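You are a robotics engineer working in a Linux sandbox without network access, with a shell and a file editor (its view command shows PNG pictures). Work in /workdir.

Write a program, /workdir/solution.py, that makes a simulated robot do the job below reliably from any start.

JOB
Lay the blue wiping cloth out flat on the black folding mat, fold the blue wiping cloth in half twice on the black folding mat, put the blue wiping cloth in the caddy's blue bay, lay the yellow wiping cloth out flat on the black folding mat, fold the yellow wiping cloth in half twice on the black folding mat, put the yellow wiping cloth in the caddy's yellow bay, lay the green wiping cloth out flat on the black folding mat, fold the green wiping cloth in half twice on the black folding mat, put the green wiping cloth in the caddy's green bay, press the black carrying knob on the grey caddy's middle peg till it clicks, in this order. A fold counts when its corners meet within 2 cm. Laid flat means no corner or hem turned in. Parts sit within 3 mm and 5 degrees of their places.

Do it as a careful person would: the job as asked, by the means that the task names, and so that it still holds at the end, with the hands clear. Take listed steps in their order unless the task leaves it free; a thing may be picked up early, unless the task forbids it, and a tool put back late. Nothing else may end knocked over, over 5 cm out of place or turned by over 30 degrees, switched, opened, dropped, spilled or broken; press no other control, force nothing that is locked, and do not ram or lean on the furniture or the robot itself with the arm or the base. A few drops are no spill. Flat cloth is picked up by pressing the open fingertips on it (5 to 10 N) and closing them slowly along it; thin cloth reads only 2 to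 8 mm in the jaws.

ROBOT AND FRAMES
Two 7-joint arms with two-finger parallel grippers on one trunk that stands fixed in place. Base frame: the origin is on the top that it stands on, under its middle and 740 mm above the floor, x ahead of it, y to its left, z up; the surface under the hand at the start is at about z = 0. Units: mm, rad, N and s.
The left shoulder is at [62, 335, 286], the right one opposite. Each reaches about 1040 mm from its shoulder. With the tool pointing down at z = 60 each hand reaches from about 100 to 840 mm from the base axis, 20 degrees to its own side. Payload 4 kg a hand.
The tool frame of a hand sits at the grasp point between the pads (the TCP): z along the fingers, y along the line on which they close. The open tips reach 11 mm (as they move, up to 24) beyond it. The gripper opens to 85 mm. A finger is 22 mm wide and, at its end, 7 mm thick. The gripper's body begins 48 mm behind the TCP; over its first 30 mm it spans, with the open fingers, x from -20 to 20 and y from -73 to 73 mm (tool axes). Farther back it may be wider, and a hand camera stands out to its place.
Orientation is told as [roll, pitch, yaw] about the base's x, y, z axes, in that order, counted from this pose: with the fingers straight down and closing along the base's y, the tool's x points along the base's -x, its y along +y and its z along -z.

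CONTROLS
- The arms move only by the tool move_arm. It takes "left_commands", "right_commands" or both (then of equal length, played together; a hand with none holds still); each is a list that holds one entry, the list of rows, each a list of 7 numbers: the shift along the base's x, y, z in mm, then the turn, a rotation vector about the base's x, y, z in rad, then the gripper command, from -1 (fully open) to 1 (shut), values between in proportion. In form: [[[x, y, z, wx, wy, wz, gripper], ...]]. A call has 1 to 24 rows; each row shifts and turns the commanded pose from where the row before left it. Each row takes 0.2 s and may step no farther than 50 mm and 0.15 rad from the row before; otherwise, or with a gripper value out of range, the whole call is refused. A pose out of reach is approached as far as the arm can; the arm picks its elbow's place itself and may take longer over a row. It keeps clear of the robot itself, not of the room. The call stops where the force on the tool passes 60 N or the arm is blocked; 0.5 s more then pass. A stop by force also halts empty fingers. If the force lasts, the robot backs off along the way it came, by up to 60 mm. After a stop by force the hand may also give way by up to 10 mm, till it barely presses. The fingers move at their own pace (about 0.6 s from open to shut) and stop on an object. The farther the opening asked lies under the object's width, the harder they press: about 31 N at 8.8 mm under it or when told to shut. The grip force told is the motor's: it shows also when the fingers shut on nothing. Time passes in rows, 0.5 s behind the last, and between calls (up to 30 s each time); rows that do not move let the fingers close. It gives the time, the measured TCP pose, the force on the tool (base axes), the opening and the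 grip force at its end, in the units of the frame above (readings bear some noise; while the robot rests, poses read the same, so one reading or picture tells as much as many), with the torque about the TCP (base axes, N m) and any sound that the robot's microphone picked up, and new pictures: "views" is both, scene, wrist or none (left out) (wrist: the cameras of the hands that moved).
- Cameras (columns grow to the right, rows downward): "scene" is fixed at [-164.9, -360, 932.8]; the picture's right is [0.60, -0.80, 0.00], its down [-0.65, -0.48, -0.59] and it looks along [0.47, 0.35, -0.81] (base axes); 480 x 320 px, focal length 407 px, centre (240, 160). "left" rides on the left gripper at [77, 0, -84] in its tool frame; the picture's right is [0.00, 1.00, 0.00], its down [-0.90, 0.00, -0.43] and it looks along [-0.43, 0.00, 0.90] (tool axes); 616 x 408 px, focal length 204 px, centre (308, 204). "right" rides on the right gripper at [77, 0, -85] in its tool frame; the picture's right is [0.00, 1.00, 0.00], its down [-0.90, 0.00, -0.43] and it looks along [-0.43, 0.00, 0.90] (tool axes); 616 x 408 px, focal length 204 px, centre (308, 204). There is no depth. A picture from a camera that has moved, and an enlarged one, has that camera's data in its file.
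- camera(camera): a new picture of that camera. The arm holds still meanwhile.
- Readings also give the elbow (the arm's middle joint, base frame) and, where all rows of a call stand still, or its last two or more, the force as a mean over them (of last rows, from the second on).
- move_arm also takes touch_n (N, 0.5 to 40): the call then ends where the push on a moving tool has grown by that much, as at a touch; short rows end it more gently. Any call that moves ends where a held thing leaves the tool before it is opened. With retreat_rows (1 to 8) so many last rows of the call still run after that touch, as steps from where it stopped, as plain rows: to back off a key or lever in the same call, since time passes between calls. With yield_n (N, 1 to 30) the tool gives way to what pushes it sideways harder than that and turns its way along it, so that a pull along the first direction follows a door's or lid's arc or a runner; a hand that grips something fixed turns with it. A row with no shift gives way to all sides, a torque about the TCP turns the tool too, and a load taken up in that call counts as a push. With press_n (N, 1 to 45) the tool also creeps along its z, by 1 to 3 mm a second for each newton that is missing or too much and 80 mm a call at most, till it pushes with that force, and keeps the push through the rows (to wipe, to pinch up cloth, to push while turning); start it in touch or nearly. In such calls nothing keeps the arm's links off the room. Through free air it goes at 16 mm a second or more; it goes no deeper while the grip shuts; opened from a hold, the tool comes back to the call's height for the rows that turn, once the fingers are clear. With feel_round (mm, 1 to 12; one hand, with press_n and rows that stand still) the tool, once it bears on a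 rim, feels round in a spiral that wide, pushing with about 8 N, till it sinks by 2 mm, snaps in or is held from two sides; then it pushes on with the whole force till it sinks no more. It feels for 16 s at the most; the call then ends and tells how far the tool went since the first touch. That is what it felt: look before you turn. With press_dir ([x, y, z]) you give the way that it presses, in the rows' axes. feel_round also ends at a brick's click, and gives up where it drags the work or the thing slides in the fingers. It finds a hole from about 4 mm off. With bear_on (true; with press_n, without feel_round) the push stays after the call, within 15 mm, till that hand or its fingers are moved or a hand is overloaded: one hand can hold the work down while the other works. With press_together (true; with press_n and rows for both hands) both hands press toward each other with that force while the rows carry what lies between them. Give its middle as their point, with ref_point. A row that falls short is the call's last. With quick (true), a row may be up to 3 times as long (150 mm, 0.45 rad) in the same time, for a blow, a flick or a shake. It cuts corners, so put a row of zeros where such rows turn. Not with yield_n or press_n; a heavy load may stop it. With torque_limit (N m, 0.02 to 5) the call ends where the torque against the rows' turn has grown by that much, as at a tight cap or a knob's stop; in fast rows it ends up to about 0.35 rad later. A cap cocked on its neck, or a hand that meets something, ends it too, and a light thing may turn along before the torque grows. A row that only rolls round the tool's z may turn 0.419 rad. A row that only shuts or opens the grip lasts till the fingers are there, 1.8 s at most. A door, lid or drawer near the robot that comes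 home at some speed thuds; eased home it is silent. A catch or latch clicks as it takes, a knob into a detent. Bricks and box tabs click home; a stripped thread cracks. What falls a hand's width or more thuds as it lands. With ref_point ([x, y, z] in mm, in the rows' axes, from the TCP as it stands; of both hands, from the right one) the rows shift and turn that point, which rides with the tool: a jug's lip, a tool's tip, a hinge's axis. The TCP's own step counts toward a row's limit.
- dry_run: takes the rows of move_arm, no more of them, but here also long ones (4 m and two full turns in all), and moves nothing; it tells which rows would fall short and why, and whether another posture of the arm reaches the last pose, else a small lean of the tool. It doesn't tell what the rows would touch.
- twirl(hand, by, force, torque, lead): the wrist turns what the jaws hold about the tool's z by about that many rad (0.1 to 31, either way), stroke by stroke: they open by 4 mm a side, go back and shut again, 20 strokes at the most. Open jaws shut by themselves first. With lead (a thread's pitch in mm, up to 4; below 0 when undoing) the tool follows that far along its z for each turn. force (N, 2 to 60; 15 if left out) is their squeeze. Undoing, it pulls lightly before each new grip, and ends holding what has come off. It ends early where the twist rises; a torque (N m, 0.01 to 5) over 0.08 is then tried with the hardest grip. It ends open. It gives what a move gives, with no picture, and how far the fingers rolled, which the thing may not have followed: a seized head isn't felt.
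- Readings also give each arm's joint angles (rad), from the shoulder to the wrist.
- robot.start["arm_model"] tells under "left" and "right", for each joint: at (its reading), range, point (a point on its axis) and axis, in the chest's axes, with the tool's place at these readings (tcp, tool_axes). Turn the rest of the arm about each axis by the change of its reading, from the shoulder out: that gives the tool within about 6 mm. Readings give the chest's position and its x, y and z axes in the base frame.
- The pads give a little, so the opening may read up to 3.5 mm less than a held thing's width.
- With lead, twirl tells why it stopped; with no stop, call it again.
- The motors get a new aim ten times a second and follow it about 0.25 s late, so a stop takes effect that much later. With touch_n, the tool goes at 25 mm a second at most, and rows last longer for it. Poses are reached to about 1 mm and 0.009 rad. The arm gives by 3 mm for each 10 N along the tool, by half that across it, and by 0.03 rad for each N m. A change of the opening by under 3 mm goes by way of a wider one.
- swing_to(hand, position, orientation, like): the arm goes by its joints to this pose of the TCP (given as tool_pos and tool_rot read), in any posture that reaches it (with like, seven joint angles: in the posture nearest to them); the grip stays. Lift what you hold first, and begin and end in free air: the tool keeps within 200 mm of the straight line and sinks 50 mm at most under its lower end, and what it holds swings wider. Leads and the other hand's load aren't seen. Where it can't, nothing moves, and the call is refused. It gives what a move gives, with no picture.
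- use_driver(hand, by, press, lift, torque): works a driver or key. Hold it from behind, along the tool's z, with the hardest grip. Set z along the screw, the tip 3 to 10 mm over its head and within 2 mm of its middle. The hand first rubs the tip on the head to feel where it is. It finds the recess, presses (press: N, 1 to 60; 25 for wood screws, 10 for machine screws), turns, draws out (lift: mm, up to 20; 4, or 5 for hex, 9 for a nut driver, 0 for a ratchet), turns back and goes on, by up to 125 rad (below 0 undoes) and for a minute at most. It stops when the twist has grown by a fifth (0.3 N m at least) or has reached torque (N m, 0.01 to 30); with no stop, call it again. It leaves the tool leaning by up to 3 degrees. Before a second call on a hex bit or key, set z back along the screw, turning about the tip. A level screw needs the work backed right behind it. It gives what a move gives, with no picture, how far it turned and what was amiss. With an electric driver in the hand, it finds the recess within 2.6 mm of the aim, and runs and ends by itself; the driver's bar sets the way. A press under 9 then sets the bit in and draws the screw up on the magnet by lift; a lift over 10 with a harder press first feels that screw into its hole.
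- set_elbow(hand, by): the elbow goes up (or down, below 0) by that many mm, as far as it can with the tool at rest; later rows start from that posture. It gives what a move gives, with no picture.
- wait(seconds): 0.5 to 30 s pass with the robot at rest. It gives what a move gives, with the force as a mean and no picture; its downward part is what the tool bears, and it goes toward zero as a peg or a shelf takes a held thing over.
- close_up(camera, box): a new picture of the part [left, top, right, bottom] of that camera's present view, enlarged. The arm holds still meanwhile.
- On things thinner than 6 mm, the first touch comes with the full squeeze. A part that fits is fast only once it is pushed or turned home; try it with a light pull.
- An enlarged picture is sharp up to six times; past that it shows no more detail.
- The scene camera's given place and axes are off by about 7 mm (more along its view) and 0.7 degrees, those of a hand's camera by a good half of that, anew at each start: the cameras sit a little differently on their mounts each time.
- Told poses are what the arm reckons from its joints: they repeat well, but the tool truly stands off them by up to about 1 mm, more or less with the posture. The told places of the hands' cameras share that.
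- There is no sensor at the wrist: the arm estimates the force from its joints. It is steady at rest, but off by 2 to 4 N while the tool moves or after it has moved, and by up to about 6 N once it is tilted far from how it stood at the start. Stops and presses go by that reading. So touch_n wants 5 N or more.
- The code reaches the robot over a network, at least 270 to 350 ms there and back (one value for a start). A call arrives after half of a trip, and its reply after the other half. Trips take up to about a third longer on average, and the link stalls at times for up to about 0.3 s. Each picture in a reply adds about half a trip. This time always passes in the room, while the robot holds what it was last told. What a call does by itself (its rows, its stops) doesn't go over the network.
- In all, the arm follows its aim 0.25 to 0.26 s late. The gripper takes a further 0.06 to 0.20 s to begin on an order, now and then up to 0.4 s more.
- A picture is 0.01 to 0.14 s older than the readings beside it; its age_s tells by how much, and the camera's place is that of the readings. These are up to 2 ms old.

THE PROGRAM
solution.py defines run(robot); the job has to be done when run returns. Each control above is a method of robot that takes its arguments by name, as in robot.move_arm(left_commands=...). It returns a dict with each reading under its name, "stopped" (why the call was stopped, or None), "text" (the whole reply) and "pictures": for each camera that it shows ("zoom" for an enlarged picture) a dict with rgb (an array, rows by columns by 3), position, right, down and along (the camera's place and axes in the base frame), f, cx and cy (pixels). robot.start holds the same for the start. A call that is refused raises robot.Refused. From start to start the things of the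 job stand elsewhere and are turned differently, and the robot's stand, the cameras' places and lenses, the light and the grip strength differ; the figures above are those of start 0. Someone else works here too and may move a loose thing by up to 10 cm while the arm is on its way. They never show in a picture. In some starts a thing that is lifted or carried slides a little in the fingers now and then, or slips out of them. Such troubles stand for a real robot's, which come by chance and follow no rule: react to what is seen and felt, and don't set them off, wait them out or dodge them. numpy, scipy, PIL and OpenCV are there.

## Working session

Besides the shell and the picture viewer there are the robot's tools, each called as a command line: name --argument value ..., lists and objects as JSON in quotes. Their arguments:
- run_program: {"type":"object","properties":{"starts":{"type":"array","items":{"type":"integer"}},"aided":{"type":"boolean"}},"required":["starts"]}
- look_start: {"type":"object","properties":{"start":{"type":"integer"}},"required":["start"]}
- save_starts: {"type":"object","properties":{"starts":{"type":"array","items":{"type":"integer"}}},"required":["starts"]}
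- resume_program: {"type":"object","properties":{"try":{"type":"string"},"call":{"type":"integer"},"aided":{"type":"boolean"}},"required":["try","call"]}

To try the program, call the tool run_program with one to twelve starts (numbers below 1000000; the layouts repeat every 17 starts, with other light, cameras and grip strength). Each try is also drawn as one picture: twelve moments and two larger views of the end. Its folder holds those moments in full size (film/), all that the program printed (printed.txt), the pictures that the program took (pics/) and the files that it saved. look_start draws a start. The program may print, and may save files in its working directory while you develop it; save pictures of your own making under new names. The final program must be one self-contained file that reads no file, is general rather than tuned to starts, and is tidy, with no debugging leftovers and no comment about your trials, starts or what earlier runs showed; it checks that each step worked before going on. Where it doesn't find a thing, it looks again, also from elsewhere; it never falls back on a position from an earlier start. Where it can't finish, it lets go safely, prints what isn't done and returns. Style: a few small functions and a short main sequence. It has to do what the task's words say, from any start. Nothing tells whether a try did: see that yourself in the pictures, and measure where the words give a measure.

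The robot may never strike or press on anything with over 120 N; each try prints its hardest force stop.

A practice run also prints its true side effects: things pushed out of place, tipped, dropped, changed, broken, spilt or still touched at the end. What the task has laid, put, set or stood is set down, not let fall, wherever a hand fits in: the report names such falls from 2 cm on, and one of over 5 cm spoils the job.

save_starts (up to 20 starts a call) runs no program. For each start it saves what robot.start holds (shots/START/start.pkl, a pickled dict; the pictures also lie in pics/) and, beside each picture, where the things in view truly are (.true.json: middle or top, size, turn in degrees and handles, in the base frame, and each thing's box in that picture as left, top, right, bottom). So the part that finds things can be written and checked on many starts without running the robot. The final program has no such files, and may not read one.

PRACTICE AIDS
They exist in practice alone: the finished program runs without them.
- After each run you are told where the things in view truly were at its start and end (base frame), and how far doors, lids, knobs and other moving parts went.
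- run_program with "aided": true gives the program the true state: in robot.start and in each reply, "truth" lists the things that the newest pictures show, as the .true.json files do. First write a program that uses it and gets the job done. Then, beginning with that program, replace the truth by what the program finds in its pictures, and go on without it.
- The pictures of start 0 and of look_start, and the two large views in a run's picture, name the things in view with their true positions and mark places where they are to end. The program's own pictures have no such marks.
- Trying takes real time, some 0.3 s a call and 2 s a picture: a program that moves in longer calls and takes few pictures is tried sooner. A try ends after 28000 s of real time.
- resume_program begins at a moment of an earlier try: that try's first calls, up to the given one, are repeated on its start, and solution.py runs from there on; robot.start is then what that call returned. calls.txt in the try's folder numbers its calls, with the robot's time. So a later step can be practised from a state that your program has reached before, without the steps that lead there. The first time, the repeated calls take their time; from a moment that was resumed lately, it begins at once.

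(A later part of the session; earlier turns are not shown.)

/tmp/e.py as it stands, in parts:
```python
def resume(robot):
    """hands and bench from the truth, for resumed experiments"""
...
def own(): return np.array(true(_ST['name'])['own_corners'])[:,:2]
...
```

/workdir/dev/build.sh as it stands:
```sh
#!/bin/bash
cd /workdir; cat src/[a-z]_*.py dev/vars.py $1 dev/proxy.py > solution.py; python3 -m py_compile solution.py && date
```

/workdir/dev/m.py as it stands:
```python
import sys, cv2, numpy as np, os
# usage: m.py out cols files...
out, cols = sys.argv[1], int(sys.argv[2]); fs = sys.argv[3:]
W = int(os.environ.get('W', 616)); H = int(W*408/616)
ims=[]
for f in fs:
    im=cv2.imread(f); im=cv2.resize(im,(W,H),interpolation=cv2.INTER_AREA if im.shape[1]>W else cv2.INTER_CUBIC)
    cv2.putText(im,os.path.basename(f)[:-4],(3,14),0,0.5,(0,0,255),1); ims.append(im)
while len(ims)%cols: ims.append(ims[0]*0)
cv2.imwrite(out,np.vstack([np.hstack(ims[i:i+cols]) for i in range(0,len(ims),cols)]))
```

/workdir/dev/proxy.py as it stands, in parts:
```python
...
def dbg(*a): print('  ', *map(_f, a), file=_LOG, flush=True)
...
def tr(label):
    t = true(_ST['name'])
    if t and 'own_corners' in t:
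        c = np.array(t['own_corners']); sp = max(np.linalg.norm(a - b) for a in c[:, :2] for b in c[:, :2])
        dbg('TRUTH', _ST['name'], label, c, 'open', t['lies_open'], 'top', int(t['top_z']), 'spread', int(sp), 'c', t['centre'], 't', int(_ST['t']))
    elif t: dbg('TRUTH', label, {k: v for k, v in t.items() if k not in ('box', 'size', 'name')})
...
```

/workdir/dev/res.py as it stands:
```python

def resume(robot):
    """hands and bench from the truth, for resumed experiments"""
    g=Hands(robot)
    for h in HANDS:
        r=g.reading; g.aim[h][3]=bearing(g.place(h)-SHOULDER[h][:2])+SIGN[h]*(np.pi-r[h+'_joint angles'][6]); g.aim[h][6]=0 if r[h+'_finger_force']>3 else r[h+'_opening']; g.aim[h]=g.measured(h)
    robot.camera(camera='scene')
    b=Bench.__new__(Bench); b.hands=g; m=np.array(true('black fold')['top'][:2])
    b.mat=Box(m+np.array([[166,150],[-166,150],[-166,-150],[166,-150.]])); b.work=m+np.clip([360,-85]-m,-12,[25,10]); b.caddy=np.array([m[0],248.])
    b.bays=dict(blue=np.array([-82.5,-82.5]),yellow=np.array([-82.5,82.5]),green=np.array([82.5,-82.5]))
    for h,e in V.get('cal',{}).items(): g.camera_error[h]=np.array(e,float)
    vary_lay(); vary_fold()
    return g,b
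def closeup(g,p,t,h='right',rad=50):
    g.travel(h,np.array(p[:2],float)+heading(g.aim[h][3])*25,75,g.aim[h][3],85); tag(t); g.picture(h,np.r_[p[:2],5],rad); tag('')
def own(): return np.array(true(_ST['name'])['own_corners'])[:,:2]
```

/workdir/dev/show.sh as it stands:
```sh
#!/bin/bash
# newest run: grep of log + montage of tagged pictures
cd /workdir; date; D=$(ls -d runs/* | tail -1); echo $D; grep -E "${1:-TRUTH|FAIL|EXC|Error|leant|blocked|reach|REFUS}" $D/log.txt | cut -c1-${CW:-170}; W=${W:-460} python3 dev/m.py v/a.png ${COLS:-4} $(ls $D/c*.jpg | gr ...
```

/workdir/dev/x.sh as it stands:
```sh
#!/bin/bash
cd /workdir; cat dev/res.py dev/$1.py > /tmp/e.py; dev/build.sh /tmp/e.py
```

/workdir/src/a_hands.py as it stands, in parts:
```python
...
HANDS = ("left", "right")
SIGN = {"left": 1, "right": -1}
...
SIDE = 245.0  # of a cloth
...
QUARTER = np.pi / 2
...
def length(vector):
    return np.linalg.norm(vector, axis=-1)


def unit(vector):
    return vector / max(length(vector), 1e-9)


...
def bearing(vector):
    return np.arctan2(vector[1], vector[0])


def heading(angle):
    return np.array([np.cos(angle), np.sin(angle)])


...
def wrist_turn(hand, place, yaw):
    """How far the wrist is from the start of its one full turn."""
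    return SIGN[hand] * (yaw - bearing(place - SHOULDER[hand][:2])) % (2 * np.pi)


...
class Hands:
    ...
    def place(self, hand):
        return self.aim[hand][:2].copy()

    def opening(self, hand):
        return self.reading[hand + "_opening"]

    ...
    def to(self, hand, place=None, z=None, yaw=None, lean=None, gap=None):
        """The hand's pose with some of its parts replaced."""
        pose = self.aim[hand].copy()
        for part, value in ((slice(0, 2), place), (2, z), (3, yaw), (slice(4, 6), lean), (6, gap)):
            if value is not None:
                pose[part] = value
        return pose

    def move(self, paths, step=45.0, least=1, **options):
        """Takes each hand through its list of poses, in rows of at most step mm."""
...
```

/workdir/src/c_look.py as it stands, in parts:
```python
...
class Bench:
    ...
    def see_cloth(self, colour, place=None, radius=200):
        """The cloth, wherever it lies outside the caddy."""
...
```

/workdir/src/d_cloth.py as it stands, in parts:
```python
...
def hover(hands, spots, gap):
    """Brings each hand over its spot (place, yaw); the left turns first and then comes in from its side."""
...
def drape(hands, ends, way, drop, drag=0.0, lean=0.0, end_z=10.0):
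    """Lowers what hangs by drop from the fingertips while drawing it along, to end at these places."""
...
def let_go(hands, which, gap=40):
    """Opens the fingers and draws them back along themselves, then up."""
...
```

```bash
cd /workdir && dev/show.sh "TRUTH|HELD|EXC|Error|TEXT"
```

```text
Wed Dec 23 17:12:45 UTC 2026
runs/027_start2
   TRUTH blue stroked [[497,-31,3],[526,-236,9],[325,-272,1],[285,-78,3]] open 0.82 top 24 spread 296 c [420,-160,5] t 384
   TRUTH blue stroked [[569,-94,1],[559,-296,8],[352,-288,1],[392,-153,3]] open 0.62 top 33 spread 291 c [487,-222,8] t 394
   TRUTH blue stroked [[577,-100,1],[546,-271,1],[354,-301,1],[410,-76,3]] open 0.76 top 30 spread 300 c [490,-198,6] t 422
   TRUTH blue stroked [[582,-99,1],[534,-252,1],[354,-293,1],[422,-71,3]] open 0.70 top 37 spread 299 c [493,-193,7] t 432
   TRUTH blue stroked [[533,-4,1],[496,-180,1],[290,-180,3],[356,48,3]] open 0.90 top 19 spread 300 c [437,-88,4] t 468
   TRUTH blue stroked [[498,45,1],[429,-65,3],[268,-121,3],[338,81,1]] open 0.59 top 30 spread 283 c [397,-15,9] t 478
```

View /workdir/v/a.png

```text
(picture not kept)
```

```bash
cd /workdir && python3 - <<'E'
import pickle
for n,tag,r in pickle.load(open('runs/027_start2/log.pkl','rb'))[2:17]:
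    if 'left_tool_pos' in r:
        t=[t for t in r['truth'] if t['name'].startswith('blue w')]
        print(n,r['t'],r['left_tool_pos'],r['left_contact_force'],r['right_tool_pos'],r['right_contact_force'],t and t[0]['centre'],t and t[0]['own_corners'][3])
E
```

```text
3 370.3 [266.3, 131.6, 174.2] [1.5, -0.7, 1.4] [392.7, -127.9, 113.5] [-0.6, 0.9, -0.2] [348.0, -88.0, 6.0] [265.0, -5.0, 3.0]
4 371.9 [266.7, 131.9, 174.0] [1.3, 0.5, 0.9] [392.7, -127.9, 113.5] [-0.5, 0.9, -0.5] [348.0, -88.0, 6.0] [265.0, -5.0, 3.0]
5 373.5 [266.0, -14.2, 113.6] [0.5, 0.5, 1.3] [392.7, -128.0, 113.5] [-0.6, 0.8, -0.6] [348.0, -88.0, 6.0] [265.0, -5.0, 3.0]
6 375.3 [266.2, -13.4, 28.8] [0.9, -1.2, 0.9] [392.7, -127.9, 113.5] [-0.6, 1.2, -0.7] [348.0, -88.0, 6.0] [266.0, -8.0, 2.0]
7 376.8 [267.3, -15.2, 27.6] [-2.3, 1.2, 17.2] [392.7, -127.9, 113.6] [-0.7, 1.2, -0.8] [349.0, -88.0, 6.0] [267.0, -9.0, 2.0]
8 378.9 [267.4, -15.4, 27.6] [-1.7, 2.0, 14.8] [392.3, -129.2, 29.3] [-0.1, 1.2, 0.4] [349.0, -88.0, 6.0] [267.0, -10.0, 2.0]
9 383.0 [271.5, -19.0, 26.0] [4.8, -4.6, 13.3] [495.7, -221.5, 24.9] [0.9, 1.0, -0.8] [420.0, -160.0, 5.0] [291.0, -78.0, 3.0]
10 384.5 [271.5, -19.1, 26.0] [5.4, -3.8, 14.7] [496.6, -221.4, 84.6] [0.6, 1.4, -2.1] [420.0, -160.0, 5.0] [285.0, -78.0, 3.0]
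11 385.8 [271.5, -19.1, 26.0] [5.2, -4.0, 14.9] [438.7, -211.0, 99.0] [1.0, -0.4, -0.6] [420.0, -160.0, 5.0] [285.0, -78.0, 3.0]
13 388.6 [271.5, -19.1, 26.0] [5.2, -3.7, 14.8] [392.1, -128.5, 28.2] [-0.8, 0.2, 0.6] [420.0, -160.0, 5.0] [285.0, -78.0, 3.0]
14 392.6 [271.5, -19.0, 26.0] [5.1, -3.2, 14.8] [496.6, -220.6, 24.9] [-1.2, 3.3, 6.7] [487.0, -222.0, 8.0] [392.0, -153.0, 3.0]
15 394.1 [271.5, -19.0, 26.0] [5.0, -3.5, 14.7] [496.3, -221.8, 81.0] [0.5, -1.5, -0.1] [487.0, -222.0, 8.0] [392.0, -153.0, 3.0]
16 395.3 [271.5, -19.0, 26.0] [5.0, -3.2, 14.8] [438.5, -211.3, 99.2] [1.2, 0.3, -1.2] [487.0, -222.0, 8.0] [392.0, -153.0, 3.0]
```

```bash
cd /workdir
cat > dev/e22.py <<'E'
def nip2(g,end,force=7,z=4):
    g.move({h:[g.to(h,z=z+20),g.to(h,z=z)] for h in HANDS},least=2)
    P={}
    for h in HANDS:
        p=g.place(h); e=1.5*heading(g.aim[h][3]); gap=g.aim[h][6]
        P[h]=[g.to(h)]*2+[g.to(h,p+e*(k%2),gap=x) for k,x in enumerate(list(np.linspace(gap,end,7)[1:])+[end],1)]
    g.move(P,press_n=force); held(g,'pinched')
def held(g,t): dbg('HELD',t,[g.opening(h) for h in HANDS],[g.reading[h+'_finger_force'] for h in HANDS])
def run(robot):
    g,b=resume(robot)
    for k,(kind,end) in enumerate((('A',1.5),('B',2),('C',1),('A',0),('B',0),('C',0))):
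        way=X*(1 if k%2 else -1); C=own(); C=C[np.argsort(-C@way)]; S={}
        for h in HANDS:
            i=np.argmax(C[:2,1]*SIGN[h]); j=2+np.argmax(C[2:,1]*SIGN[h]); a,c=unit(C[1-i]-C[i]),unit(C[j]-C[i])
            p,u={'A':(C[i]+unit(a+c)*32,unit(a+c)),'B':(C[i]+c*41+a*22,c),'C':(C[i]+c*18+a*22,c)}[kind]
            S[h]=(p,min((bearing(u)+s*QUARTER for s in (1,-1)),key=lambda y:abs(wrist_turn(h,p,y)-2.6)))
        hover(g,S,44); nip2(g,end)
        half=length(g.place('left')-g.place('right'))/2
        g.move({h:[g.to(h,z=60),g.to(h,b.work+20*way+SIGN[h]*half*Y,180),g.to(h,b.work-80*way+SIGN[h]*half*Y,250)] for h in HANDS},step=35); held(g,'up'); tr('up')
        drop={'A':215,'B':184,'C':204}[kind]; e=b.work+way*(drop-SIDE/2+(15 if kind=='B' else 0))
        drape(g,{h:e+SIGN[h]*half*Y for h in HANDS},way,drop,20,end_z=30 if kind=='B' else 6)
        if kind=='B': g.move({h:[g.to(h,g.place(h)-18*way,6)] for h in HANDS},step=10)
        held(g,'down'); let_go(g,HANDS,44)
        tag('blue_see'+kind); b.see_cloth('blue'); tr(kind); tag('')
E
dev/x.sh e22
```

```text
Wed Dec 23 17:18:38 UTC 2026
```

resume_program --try "018_start5" --call 79 --aided true

```text
start 5: the program ran to its end; ended at 170 s after 8 calls; force stops 0; side effects: wc blue is still touched; picture: runs/028_start5/film.png
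truly, at the start (base frame, mm): blue wiping cloth middle [339.0, -49.0, 17.0], its own corners [[345.0, 41.0, 3.0], [382.0, -77.0, 3.0], [373.0, -162.0, 11.0], [297.0, -19.0, 4.0]], 42% lying open; black folding mat top [360.0, -95.0, 2.0], turned -90.0 degrees; caddy's blue bay top [278.0, 166.0, 4.0], turned -90.0 degrees; yellow wiping cloth middle [246.0, -372.0, 23.0], its own corners [[181.0, -368.0, 5.0], [192.0, -438.0, 6.0], [364.0, -379.0, 1.0], [238.0, -269.0, 1.0]], 33% lying open; caddy's yellow bay top [278.0, 331.0, 4.0], turned -90.0 degrees; green wiping cloth middle [506.0, -396.0, 17.0], its own corners [[432.0, -331.0, 23.0], [527.0, -343.0, 1.0], [599.0, -369.0, 1.0], [562.0, -504.0, 7.0]], 36% lying open; caddy's green bay top [443.0, 166.0, 4.0], turned -90.0 degrees; black carrying knob middle [405.0, 313.0, 29.0], turned -152.0 degrees; grey caddy middle [360.0, 248.0, 27.0], turned -90.0 degrees; glove box middle [670.0, 140.0, 30.0], turned -93.0 degrees; swab box middle [670.0, -70.0, 23.0], turned -91.0 degrees; hand paste tin middle [670.0, -260.0, 30.0], turned -90.0 degrees
truly, at the end (base frame, mm): blue wiping cloth middle [544.0, 18.0, 102.0], its own corners [[532.0, 98.0, 76.0], [544.0, -40.0, 1.0], [487.0, 37.0, 50.0], [540.0, 18.0, 219.0]], 18% lying open; black folding mat top [360.0, -95.0, 2.0], turned -90.0 degrees; caddy's blue bay top [278.0, 166.0, 4.0], turned -90.0 degrees; yellow wiping cloth middle [246.0, -372.0, 23.0], its own corners [[181.0, -368.0, 5.0], [192.0, -438.0, 6.0], [364.0, -379.0, 1.0], [238.0, -269.0, 1.0]], 33% lying open; caddy's yellow bay top [278.0, 331.0, 4.0], turned -90.0 degrees; green wiping cloth middle [506.0, -396.0, 17.0], its own corners [[432.0, -331.0, 23.0], [527.0, -343.0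, 1.0], [599.0, -369.0, 1.0], [562.0, -504.0, 7.0]], 36% lying open; caddy's green bay top [443.0, 166.0, 4.0], turned -90.0 degrees; black carrying knob middle [405.0, 313.0, 29.0], turned -152.0 degrees; hand paste tin middle [670.0, -260.0, 30.0], turned -90.0 degrees; swab box middle [670.0, -70.0, 23.0], turned -91.0 degrees; glove box middle [670.0, 140.0, 30.0], turned -93.0 degrees; hairnet box middle [670.0, -460.0, 35.0], turned -87.0 degrees; grey caddy middle [360.0, 248.0, 27.0], turned -90.0 degrees
^^^^^^^^^^^^^^^^^^^^^^^^^^^^^^^^^^^^^^^^^^
  File "solution.py", line 499, in drape
    carry(hands, {hand: path[:1] for hand, path in paths.items()}, 22)
    ~~~~~^^^^^^^^^^^^^^^^^^^^^^^^^^^^^^^^^^^^^^^^^^^^^^^^^^^^^^^^^^^^^
  File "solution.py", line 489, in carry
    raise Failed("a hand lost its hold or was stopped on the way")
<run_path>.Failed: a hand lost its hold or was stopped on the way
```

```bash
cd /workdir && COLS=3 W=560 dev/show.sh "TRUTH|HELD|EXC|Error|TEXT"
```

```text
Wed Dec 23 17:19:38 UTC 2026
runs/028_start5
   HELD pinched [1.6,0] [37,30]
   HELD up [1.6,0] [37,30]
   TRUTH blue up [[428,95,85],[496,-44,3],[394,34,60],[434,20,232]] open 0.23 top 259 spread 154 c [449,15,113] t 167
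   EXC Traceback (most recent call last):Traceback (most recent call last):
  File "/workdir/dev/m.py", line 10, in <module>
    cv2.imwrite(out,np.vstack([np.hstack(ims[i:i+cols]) for i in range(0,len(ims),cols)]))
                    ~~~~~~~~~^^^^^^^^^^^^^^^^^^^^^^^^^^^^^^^^^^^^^^^^^^^^^^^^^^^^^^^^^^^^
    return _nx.concatenate(arrs, 0, dtype=dtype, casting=casting)
           ~~~~~~~~~~~~~~~^^^^^^^^^^^^^^^^^^^^^^^^^^^^^^^^^^^^^^^
ValueError: need at least one array to concatenate
```

View /workdir/v/a.png

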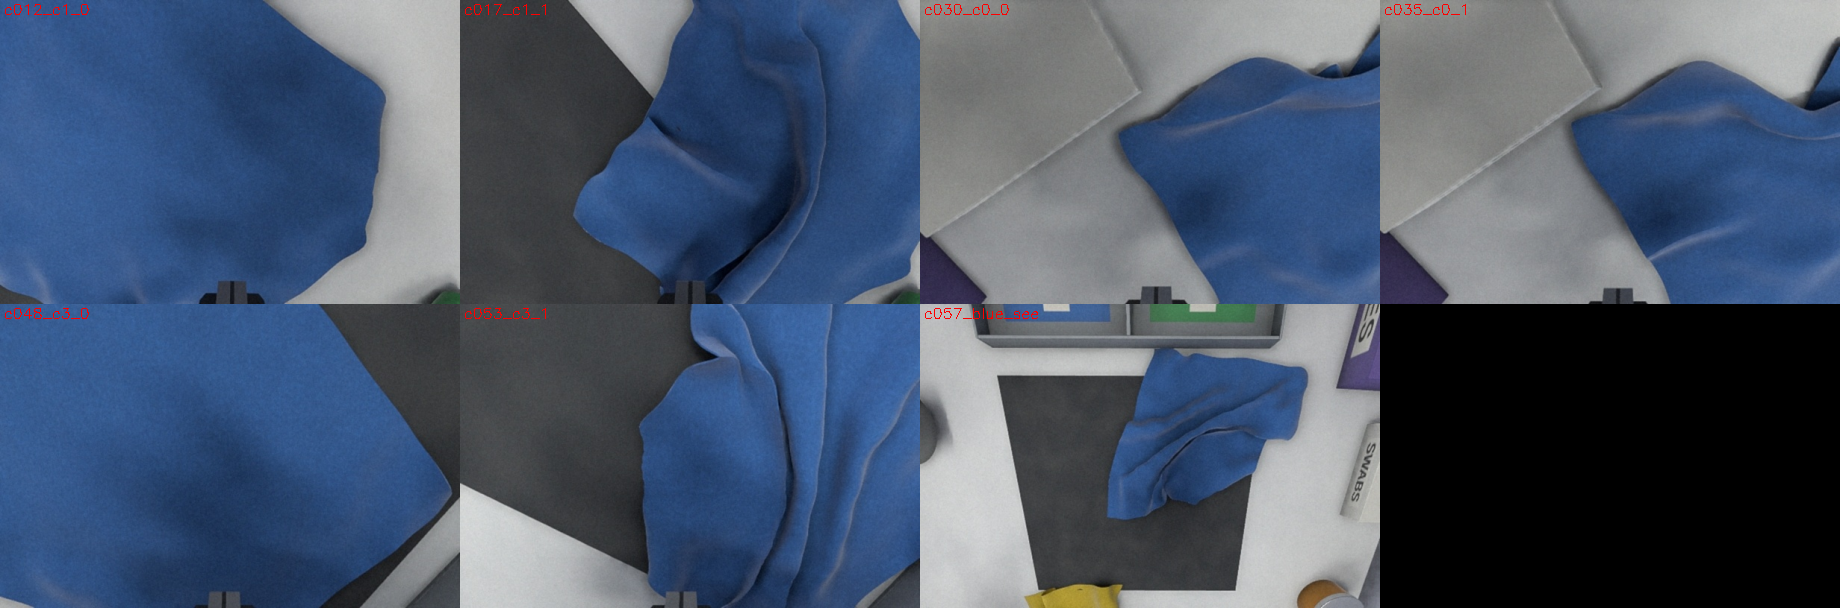

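```bash
cd /workdir && ls && ls dev src && wc -l src/*
```

```text
__pycache__
dev
pics
runs
shots
solution.py
src
start0
v
dev:
base.py
build.sh
data.py
e1.py
e10.py
e11.py
e12.py
e13.py
e14.py
e15.py
e16.py
e17.py
e18.py
e19.py
e2.py
e20.py
e21.py
e22.py
e3.py
e4.py
e5.py
e6.py
e7.py
e8.py
e9.py
l2.sh
last.sh
lay.py
m.py
montage.py
proxy.py
res.py
show.sh
t1.py
t2.py
t3.py
txt.py
vars.py
vis.py
x.sh

src:
a_hands.py
b_see.py
c_look.py
d_cloth.py
e_fold.py
  178 src/a_hands.py
  167 src/b_see.py
  111 src/c_look.py
  205 src/d_cloth.py
   99 src/e_fold.py
  760 total
```

```bash
cd /workdir && cat src/a_hands.py src/b_see.py
```

```text
"""Lays out, folds and stows three wiping cloths, then presses the carrying knob onto the caddy."""
import itertools

import cv2
import numpy as np
from scipy.ndimage import gaussian_filter1d
from scipy.spatial.transform import Rotation

HANDS = ("left", "right")
SIGN = {"left": 1, "right": -1}
SHOULDER = {hand: np.array([62.0, 335.0 * SIGN[hand], 286.0]) for hand in HANDS}
TIP = 24.0  # from the grasp point to the shut fingertips
WRIST = 334.0  # from the fingertips to the wrist joint
NEAREST = 256.0  # how near the wrist can come to its shoulder
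LEFTMOST = 305.0  # a wrist farther left than this brings the elbow to the room's wall
CAMERA = np.array([-77.0, 0.0, 109.0])  # a hand's camera from its fingertips, at yaw 0
CAMERA_AXES = np.array([[0, 1, 0], [0.903, 0, 0.43], [0.43, 0, -0.903]])
SIDE = 245.0  # of a cloth
WALL = 38.0  # height of the caddy's walls
HUES = {"blue": (195, 240), "yellow": (40, 70), "green": (105, 165)}
X, Y = np.eye(2)
QUARTER = np.pi / 2


class Failed(Exception):
    """A step could not be done."""


def length(vector):
    return np.linalg.norm(vector, axis=-1)


def unit(vector):
    return vector / max(length(vector), 1e-9)


def cross(a, b):
    return a[..., 0] * b[..., 1] - a[..., 1] * b[..., 0]


def across(vector):
    return np.array([-vector[1], vector[0]])


def bearing(vector):
    return np.arctan2(vector[1], vector[0])


def heading(angle):
    return np.array([np.cos(angle), np.sin(angle)])


# ---------------------------------------------------------------- moving
# A pose is [x, y, z of the fingertips, yaw, lean along x, lean along y, gap between the fingers].

def attitude(pose):
    return Rotation.from_rotvec([pose[5], -pose[4], 0]) * Rotation.from_euler("z", pose[3])


def behind(pose, distance):
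    """The point on the tool's axis that far behind the fingertips."""
    return pose[:3] + attitude(pose).apply([0, 0, distance])


def within_reach(hand, pose):
    """The pose, leaning as far as it must to keep the wrist from the wall and the shoulder."""
    pose = pose.copy()
    while behind(pose, WRIST)[1] > LEFTMOST:
        pose[5] += 0.005
    while length(behind(pose, WRIST) - SHOULDER[hand]) < NEAREST:
        pose[4:6] += 0.005 * unit(SHOULDER[hand][:2] - pose[:2])
    return pose


def wrist_turn(hand, place, yaw):
    """How far the wrist is from the start of its one full turn."""
    return SIGN[hand] * (yaw - bearing(place - SHOULDER[hand][:2])) % (2 * np.pi)


def wrist_yaw(hand, place, yaw):
    """The same yaw, counted within the wrist's one full turn."""
    return bearing(place - SHOULDER[hand][:2]) + SIGN[hand] * wrist_turn(hand, place, yaw)


class Hands:
    """Moves the hands through poses and takes pictures with their cameras."""

    def __init__(self, robot):
        self.robot, self.reading = robot, robot.start
        self.aim = {hand: np.array([0, 0, 0, 0, 0, 0, 85.0]) for hand in HANDS}
        self.aim = {hand: self.measured(hand) for hand in HANDS}
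        self.camera_error = {hand: np.zeros(3) for hand in HANDS}

    def measured(self, hand):
        turn = Rotation.from_euler("xyz", self.reading[hand + "_tool_rot"])
        axis = turn.apply([0, 0, -1])
        lean = unit(axis[:2]) * np.arccos(min(1.0, -axis[2]))
        yaw = (Rotation.from_rotvec([-lean[1], lean[0], 0]) * turn).as_rotvec()[2]
        yaw += 2 * np.pi * np.round((self.aim[hand][3] - yaw) / (2 * np.pi))
        return np.r_[self.reading[hand + "_tool_pos"] + TIP * axis, yaw, lean, self.aim[hand][6]]

    def place(self, hand):
        return self.aim[hand][:2].copy()

    def opening(self, hand):
        return self.reading[hand + "_opening"]

    def holding(self, which):
        return all(self.opening(hand) > 0.35 for hand in which)

    def to(self, hand, place=None, z=None, yaw=None, lean=None, gap=None):
        """The hand's pose with some of its parts replaced."""
        pose = self.aim[hand].copy()
        for part, value in ((slice(0, 2), place), (2, z), (3, yaw), (slice(4, 6), lean), (6, gap)):
            if value is not None:
                pose[part] = value
        return pose

    def move(self, paths, step=45.0, least=1, **options):
        """Takes each hand through its list of poses, in rows of at most step mm."""
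        fast = step > 50
        tracks = {hand: [self.measured(hand)] for hand in paths}
        for goals in zip(*paths.values()):
            legs = np.array([goal - tracks[hand][-1] for hand, goal in zip(paths, goals)])
            turn = (abs(legs[:, 3]) + length(legs[:, 4:6])).max() / (0.3 if fast else 0.11)
            count = int(np.ceil(max(least, turn, length(legs[:, :3]).max() / step)))
            for hand, goal in zip(paths, goals):
                tracks[hand] += list(np.linspace(tracks[hand][-1], goal, count + 1)[1:])
        rows = {}
        for hand, track in tracks.items():
            track = track[:1] + [within_reach(hand, pose) for pose in track[1:]]
            rows[hand + "_commands"] = [
                np.r_[behind(b, TIP) - behind(a, TIP), (attitude(b) * attitude(a).inv()).as_rotvec(),
                      np.clip(1 - b[6] / 42.5, -1, 1)].tolist() for a, b in zip(track, track[1:])]
        for first in range(0, len(track) - 1, 24):
            part = {name: [every[first:first + 24]] for name, every in rows.items()}
            self.reading = self.robot.move_arm(**part, **options, **({"quick": True} if fast else {}))
            if self.reading["stopped"]:
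                break
        arrived = True
        for hand in paths:
            self.aim[hand] = paths[hand][-1].copy()
            reached = self.measured(hand)[:3]
            if "press_n" in options or self.reading["stopped"] or length(reached - self.aim[hand][:3]) > 12:
                self.aim[hand][:3], arrived = reached, False
        return arrived

    def swing(self, hand, place, z, yaw):
        """Goes there by the joints, with the elbow up."""
        like = [-SIGN[hand] * bearing(place - SHOULDER[hand][:2]), 0.4, 0, 1.6, 0, 1.2,
                np.pi - wrist_turn(hand, place, yaw)]
        goal = self.to(hand, place, z, wrist_yaw(hand, place, yaw), lean=0)
        pose = within_reach(hand, goal)
        self.reading = self.robot.swing_to(hand=hand, position=behind(pose, TIP).tolist(),
                                           orientation=attitude(pose).as_euler("xyz").tolist(),
                                           like=[float(angle) for angle in like])
        self.aim[hand] = goal

    def travel(self, hand, place, z, yaw, gap=None):
        """Takes an empty hand there, by its joints if it has far to turn or its elbow has sunk."""
        yaw, joints = wrist_yaw(hand, place, yaw), self.reading[hand + "_joint angles"]
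        roll = abs(np.pi - wrist_turn(hand, place, yaw) - joints[6])
        if max(abs(yaw - self.aim[hand][3]), roll - 0.8) > 1.2 or abs(joints[4]) > 0.45 or abs(joints[2]) > 1.2:
            self.swing(hand, place, max(z, 150), yaw)
        goal = self.to(hand, place, z, yaw, 0, gap)
        if not np.allclose(goal, self.aim[hand]):
            self.move({hand: [goal]}, step=80)

    def picture(self, hand, point, radius):
        """An enlarged picture of what lies within radius of a point."""
        pose = self.measured(hand)
        square = point + radius * np.array([[1, 1, 0], [1, -1, 0], [-1, 1, 0], [-1, -1, 0]])
        rays = (attitude(pose).inv().apply(square - pose[:3]) - CAMERA) @ CAMERA_AXES.T
        pixels = np.clip((308, 204) + 204 * rays[:, :2] / np.maximum(rays[:, 2:], 1), 0, (616, 408))
        box = [int(edge) for edge in np.r_[pixels.min(0), pixels.max(0)]]
        picture = dict(self.robot.close_up(camera=hand, box=box)["pictures"]["zoom"])
        picture["position"] = picture["position"] - attitude(pose).apply(self.camera_error[hand])
        return picture


# ---------------------------------------------------------------- seeing

class Plan:
    """A picture redrawn on a level plane, one pixel to the millimetre."""

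    def __init__(self, picture, centre, half=260, z=4.0):
        self.picture, self.origin = picture, centre - half
        x, y = np.meshgrid(*(start + np.arange(2 * half) for start in self.origin))
        self.points = np.dstack([x, y])
        rays = np.dstack([x, y, np.full_like(x, z)]) - picture["position"]
        slopes = rays @ np.c_[picture["right"], picture["down"]] / np.maximum(rays @ picture["along"], 1)[..., None]
        pixels = (picture["f"] * slopes + (picture["cx"] - 0.5, picture["cy"] - 0.5)).astype(np.float32)
        above_fingers = slopes[..., 1] < 0.16
        self.seen = ((pixels >= 0) & (pixels <= picture["rgb"].shape[1::-1])).all(2) & above_fingers
        rgb = cv2.remap(np.float32(picture["rgb"]), pixels, None, cv2.INTER_LINEAR, borderMode=cv2.BORDER_REPLICATE)
        rgb = cv2.GaussianBlur(rgb, (0, 0), 0.6)
        greys = rgb[self.seen & (np.ptp(rgb, axis=2) < 0.3 * rgb.max(2))]
        cast = np.median(greys / greys.mean(1, keepdims=True), axis=0) if len(greys) else 1.0
        self.rgb = np.float32(rgb / cast)
        self.hue, self.saturation, self.value = cv2.split(cv2.cvtColor(self.rgb, cv2.COLOR_RGB2HSV))

    def coloured(self, colour):
        low, high = HUES[colour]
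        vivid = (self.saturation > 0.28) & (self.saturation * self.value > 14)
        return self.seen & vivid & (self.hue > low) & (self.hue < high)

    def outlines(self, mask, least):
        """The outlines of the patches of at least that area, largest first, anticlockwise in 1 mm steps."""
        mask = cv2.morphologyEx(np.uint8(mask), cv2.MORPH_CLOSE, np.ones((3, 3), np.uint8))
        mask = cv2.morphologyEx(mask, cv2.MORPH_OPEN, np.ones((3, 3), np.uint8))
        found = cv2.findContours(mask, cv2.RETR_EXTERNAL, cv2.CHAIN_APPROX_NONE)[0]
        rings = []
        for contour in sorted(found, key=cv2.contourArea, reverse=True):
            if cv2.contourArea(contour) > least:
                ring = gaussian_filter1d(contour[::-1, 0] + self.origin, 1.0, axis=0, mode="wrap")
                along = np.cumsum(length(ring - np.roll(ring, 1, 0)))
                rings.append(np.column_stack([np.interp(np.arange(along[-1]), along, part, period=along[-1])
                                              for part in ring.T]))
        return rings


class Box:
    """The smallest rectangle round some points; its first axis is the one nearest to x."""

    def __init__(self, points):
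        angle = np.radians((cv2.minAreaRect(np.float32(points))[2] + 45) % 90 - 45)
        self.angle, self.axes = angle, np.array([heading(angle), across(heading(angle))])
        local = points @ self.axes.T
        self.centre, self.size = (local.min(0) + local.max(0)) / 2 @ self.axes, np.ptp(local, axis=0)
        self.filled = area(points) / self.size.prod()

    def holds(self, points, margin=0.0):
        return (abs((points - self.centre) @ self.axes.T) < self.size / 2 + margin).all(-1)


def area(ring):
    return cv2.contourArea(np.float32(ring))


def find_mat(picture, centre):
    plan = Plan(picture, centre, z=2)
    dark = plan.seen & (plan.value < 0.55 * np.percentile(plan.value[plan.seen], 75)) & (plan.saturation < 0.3)
    dark = cv2.morphologyEx(np.uint8(dark), cv2.MORPH_OPEN, np.ones((9, 9), np.uint8))
    for ring in plan.outlines(dark, 25000):
        box = Box(cv2.convexHull(np.float32(ring))[:, 0])
        if SIDE + 20 < box.size.min() and box.size.max() < 420 and box.filled > 0.9:
            return box
    return None


def find_label(plan, colour):
    """The coloured square on the floor of a bay."""
    for ring in plan.outlines(plan.coloured(colour), 5000):
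        box = Box(cv2.convexHull(np.float32(ring))[:, 0])
        if 100 < box.size.min() and box.size.max() < 125 and box.filled > 0.9:
            return box
    return None


def find_disc(plan, radius, darker, allowed):
    """The middle of the best round edge; of a dark thing, only the side away from the camera shows."""
    light = cv2.GaussianBlur(np.log(plan.rgb.mean(2) + 10), (0, 0), 0.7)
    slope = np.dstack(np.gradient(light if darker else -light)[::-1])
    away = plan.points - plan.picture["position"][:2]
    total, count = 0.0, 0.0
    for way in map(heading, np.linspace(0, 2 * np.pi, 24, endpoint=False)):
        edge = (slope @ way) ** 3 / (length(slope) ** 3 + 0.012 ** 3) * plan.seen
        shows = (away @ way > -0.4 * length(away)) | (not darker)
        total += shows * cv2.warpAffine(edge, np.c_[np.eye(2), -radius * way], edge.shape)
        count += shows
    score = cv2.GaussianBlur(total / count, (0, 0), 0.8) * allowed
    dbg('disc', score.max())  #D
    if score.max() < 0.4:
        return None
    best = plan.points[np.unravel_index(score.argmax(), score.shape)]
    near = length(plan.points - best) < 3
    return np.average(plan.points[near], axis=0, weights=np.maximum(score[near], 0) ** 4)


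def find_knob(picture, centre, half):
    plan = Plan(picture, centre, half, z=51)
    small, large = (cv2.getStructuringElement(cv2.MORPH_ELLIPSE, (size, size)) for size in (23, 71))
    value = cv2.GaussianBlur(plan.value, (0, 0), 1.5)
    spot = cv2.morphologyEx(value, cv2.MORPH_CLOSE, large) / (cv2.dilate(value, small) + 1) * plan.seen
    spot *= cv2.blur(plan.saturation, (15, 15)) < 0.35
    dbg('spot', spot.max())  #D
    return find_disc(plan, 17.7, True, spot > max(1.2, spot.max() ** 0.6))


def find_peg(picture, centre, half):
    return find_disc(Plan(picture, centre, half, z=WALL), 11.6, False, True)


def fit_line(points):
    middle = points.mean(0)
    way = np.linalg.svd(points - middle, full_matrices=False)[2][0]
    way *= np.sign(way @ (points[-1] - points[0]))
    return middle, way, abs(cross(points - middle, way)).max()


class Corner:
    """A bend in a cloth's outline, and how much it looks like one of the cloth's own corners."""

    def __init__(self, ring, index, turns, creases):
        (p, u, bent_p), (q, v, bent_q) = (fit_line(ring.take(index + side * np.arange(3, 21), 0, mode="wrap"))
                                          for side in (1, -1))
        meeting = p + u * cross(q - p, v) / max(cross(u, v), 0.1)
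        blunt = length(ring - meeting).min()
        self.point, self.inward = meeting if blunt < 4 else ring[index], unit(u + v)
        self.angle = np.degrees(np.arccos(np.clip(u @ v, -1, 1)))
        runs = [9 + np.argmax(np.r_[abs(turns.take(index + side * np.arange(9, 240), mode="wrap")) > 0.42, True])
                for side in (1, -1)]
        rough = np.percentile(np.r_[creases[length(creases[:, :2] - ring[index]) < 42, 2], 1.0], 95)
        self.sharp = 68 < self.angle < 112 and blunt < 4
        doubt = (min(abs(self.angle - 87) / 14, 2.0 if self.angle < 87 else 5.0) + max(blunt - 2, 0) / 3
                 + max(bent_p, bent_q) + 8 * rough + 40 / (min(runs) + 20))
        self.trust = 1 / (1 + np.exp(doubt - 3))
        self.feat = [self.angle, blunt, max(bent_p, bent_q), rough, min(runs), max(runs)]  #D


class Cloth:
    """A cloth as seen from above."""

    def __init__(self, plan, ring):
        self.ring, self.box, self.spread = ring, Box(ring), area(ring) / SIDE ** 2
        mask = cv2.fillPoly(np.zeros(plan.seen.shape, np.uint8), [np.int32(np.round(ring - plan.origin))], 1)
        self.centre = plan.points[mask > 0].mean(0)
        self.whole = plan.seen[cv2.dilate(mask, np.ones((5, 5))) > 0].all()
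        weight, inner = np.float32(cv2.erode(mask, np.ones((3, 3)))), cv2.erode(mask, np.ones((7, 7))) > 0
        fine, coarse = (cv2.GaussianBlur(np.log(plan.rgb + 15) * weight[..., None], (0, 0), blur)[inner]
                        / cv2.GaussianBlur(weight, (0, 0), blur)[inner][:, None] for blur in (1.2, 4))
        self.creases = np.c_[plan.points[inner], abs(fine - coarse).max(1)]
        before, after = ring - np.roll(ring, 8, 0), np.roll(ring, -8, 0) - ring
        turns = np.arctan2(cross(before, after), (before * after).sum(1))
        self.corners = [Corner(ring, i, turns, self.creases) for i in np.flatnonzero(turns > 0.5)
                        if turns[i] >= turns.take(range(i - 9, i + 10), mode="wrap").max()]

    def square(self):
        """The four corners, anticlockwise, if the cloth lies open with none of them turned in."""
        sharp = [corner.point for corner in self.corners if corner.sharp]
        if self.spread < 0.72 or len(sharp) < 4:
            return None
        best = max(map(np.array, itertools.combinations(sharp, 4)), key=area)
        sides = length(best - np.roll(best, 1, 0))
        return best if 180 < sides.min() and sides.max() < 256 and area(best) > 0.88 * area(self.ring) else None
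```

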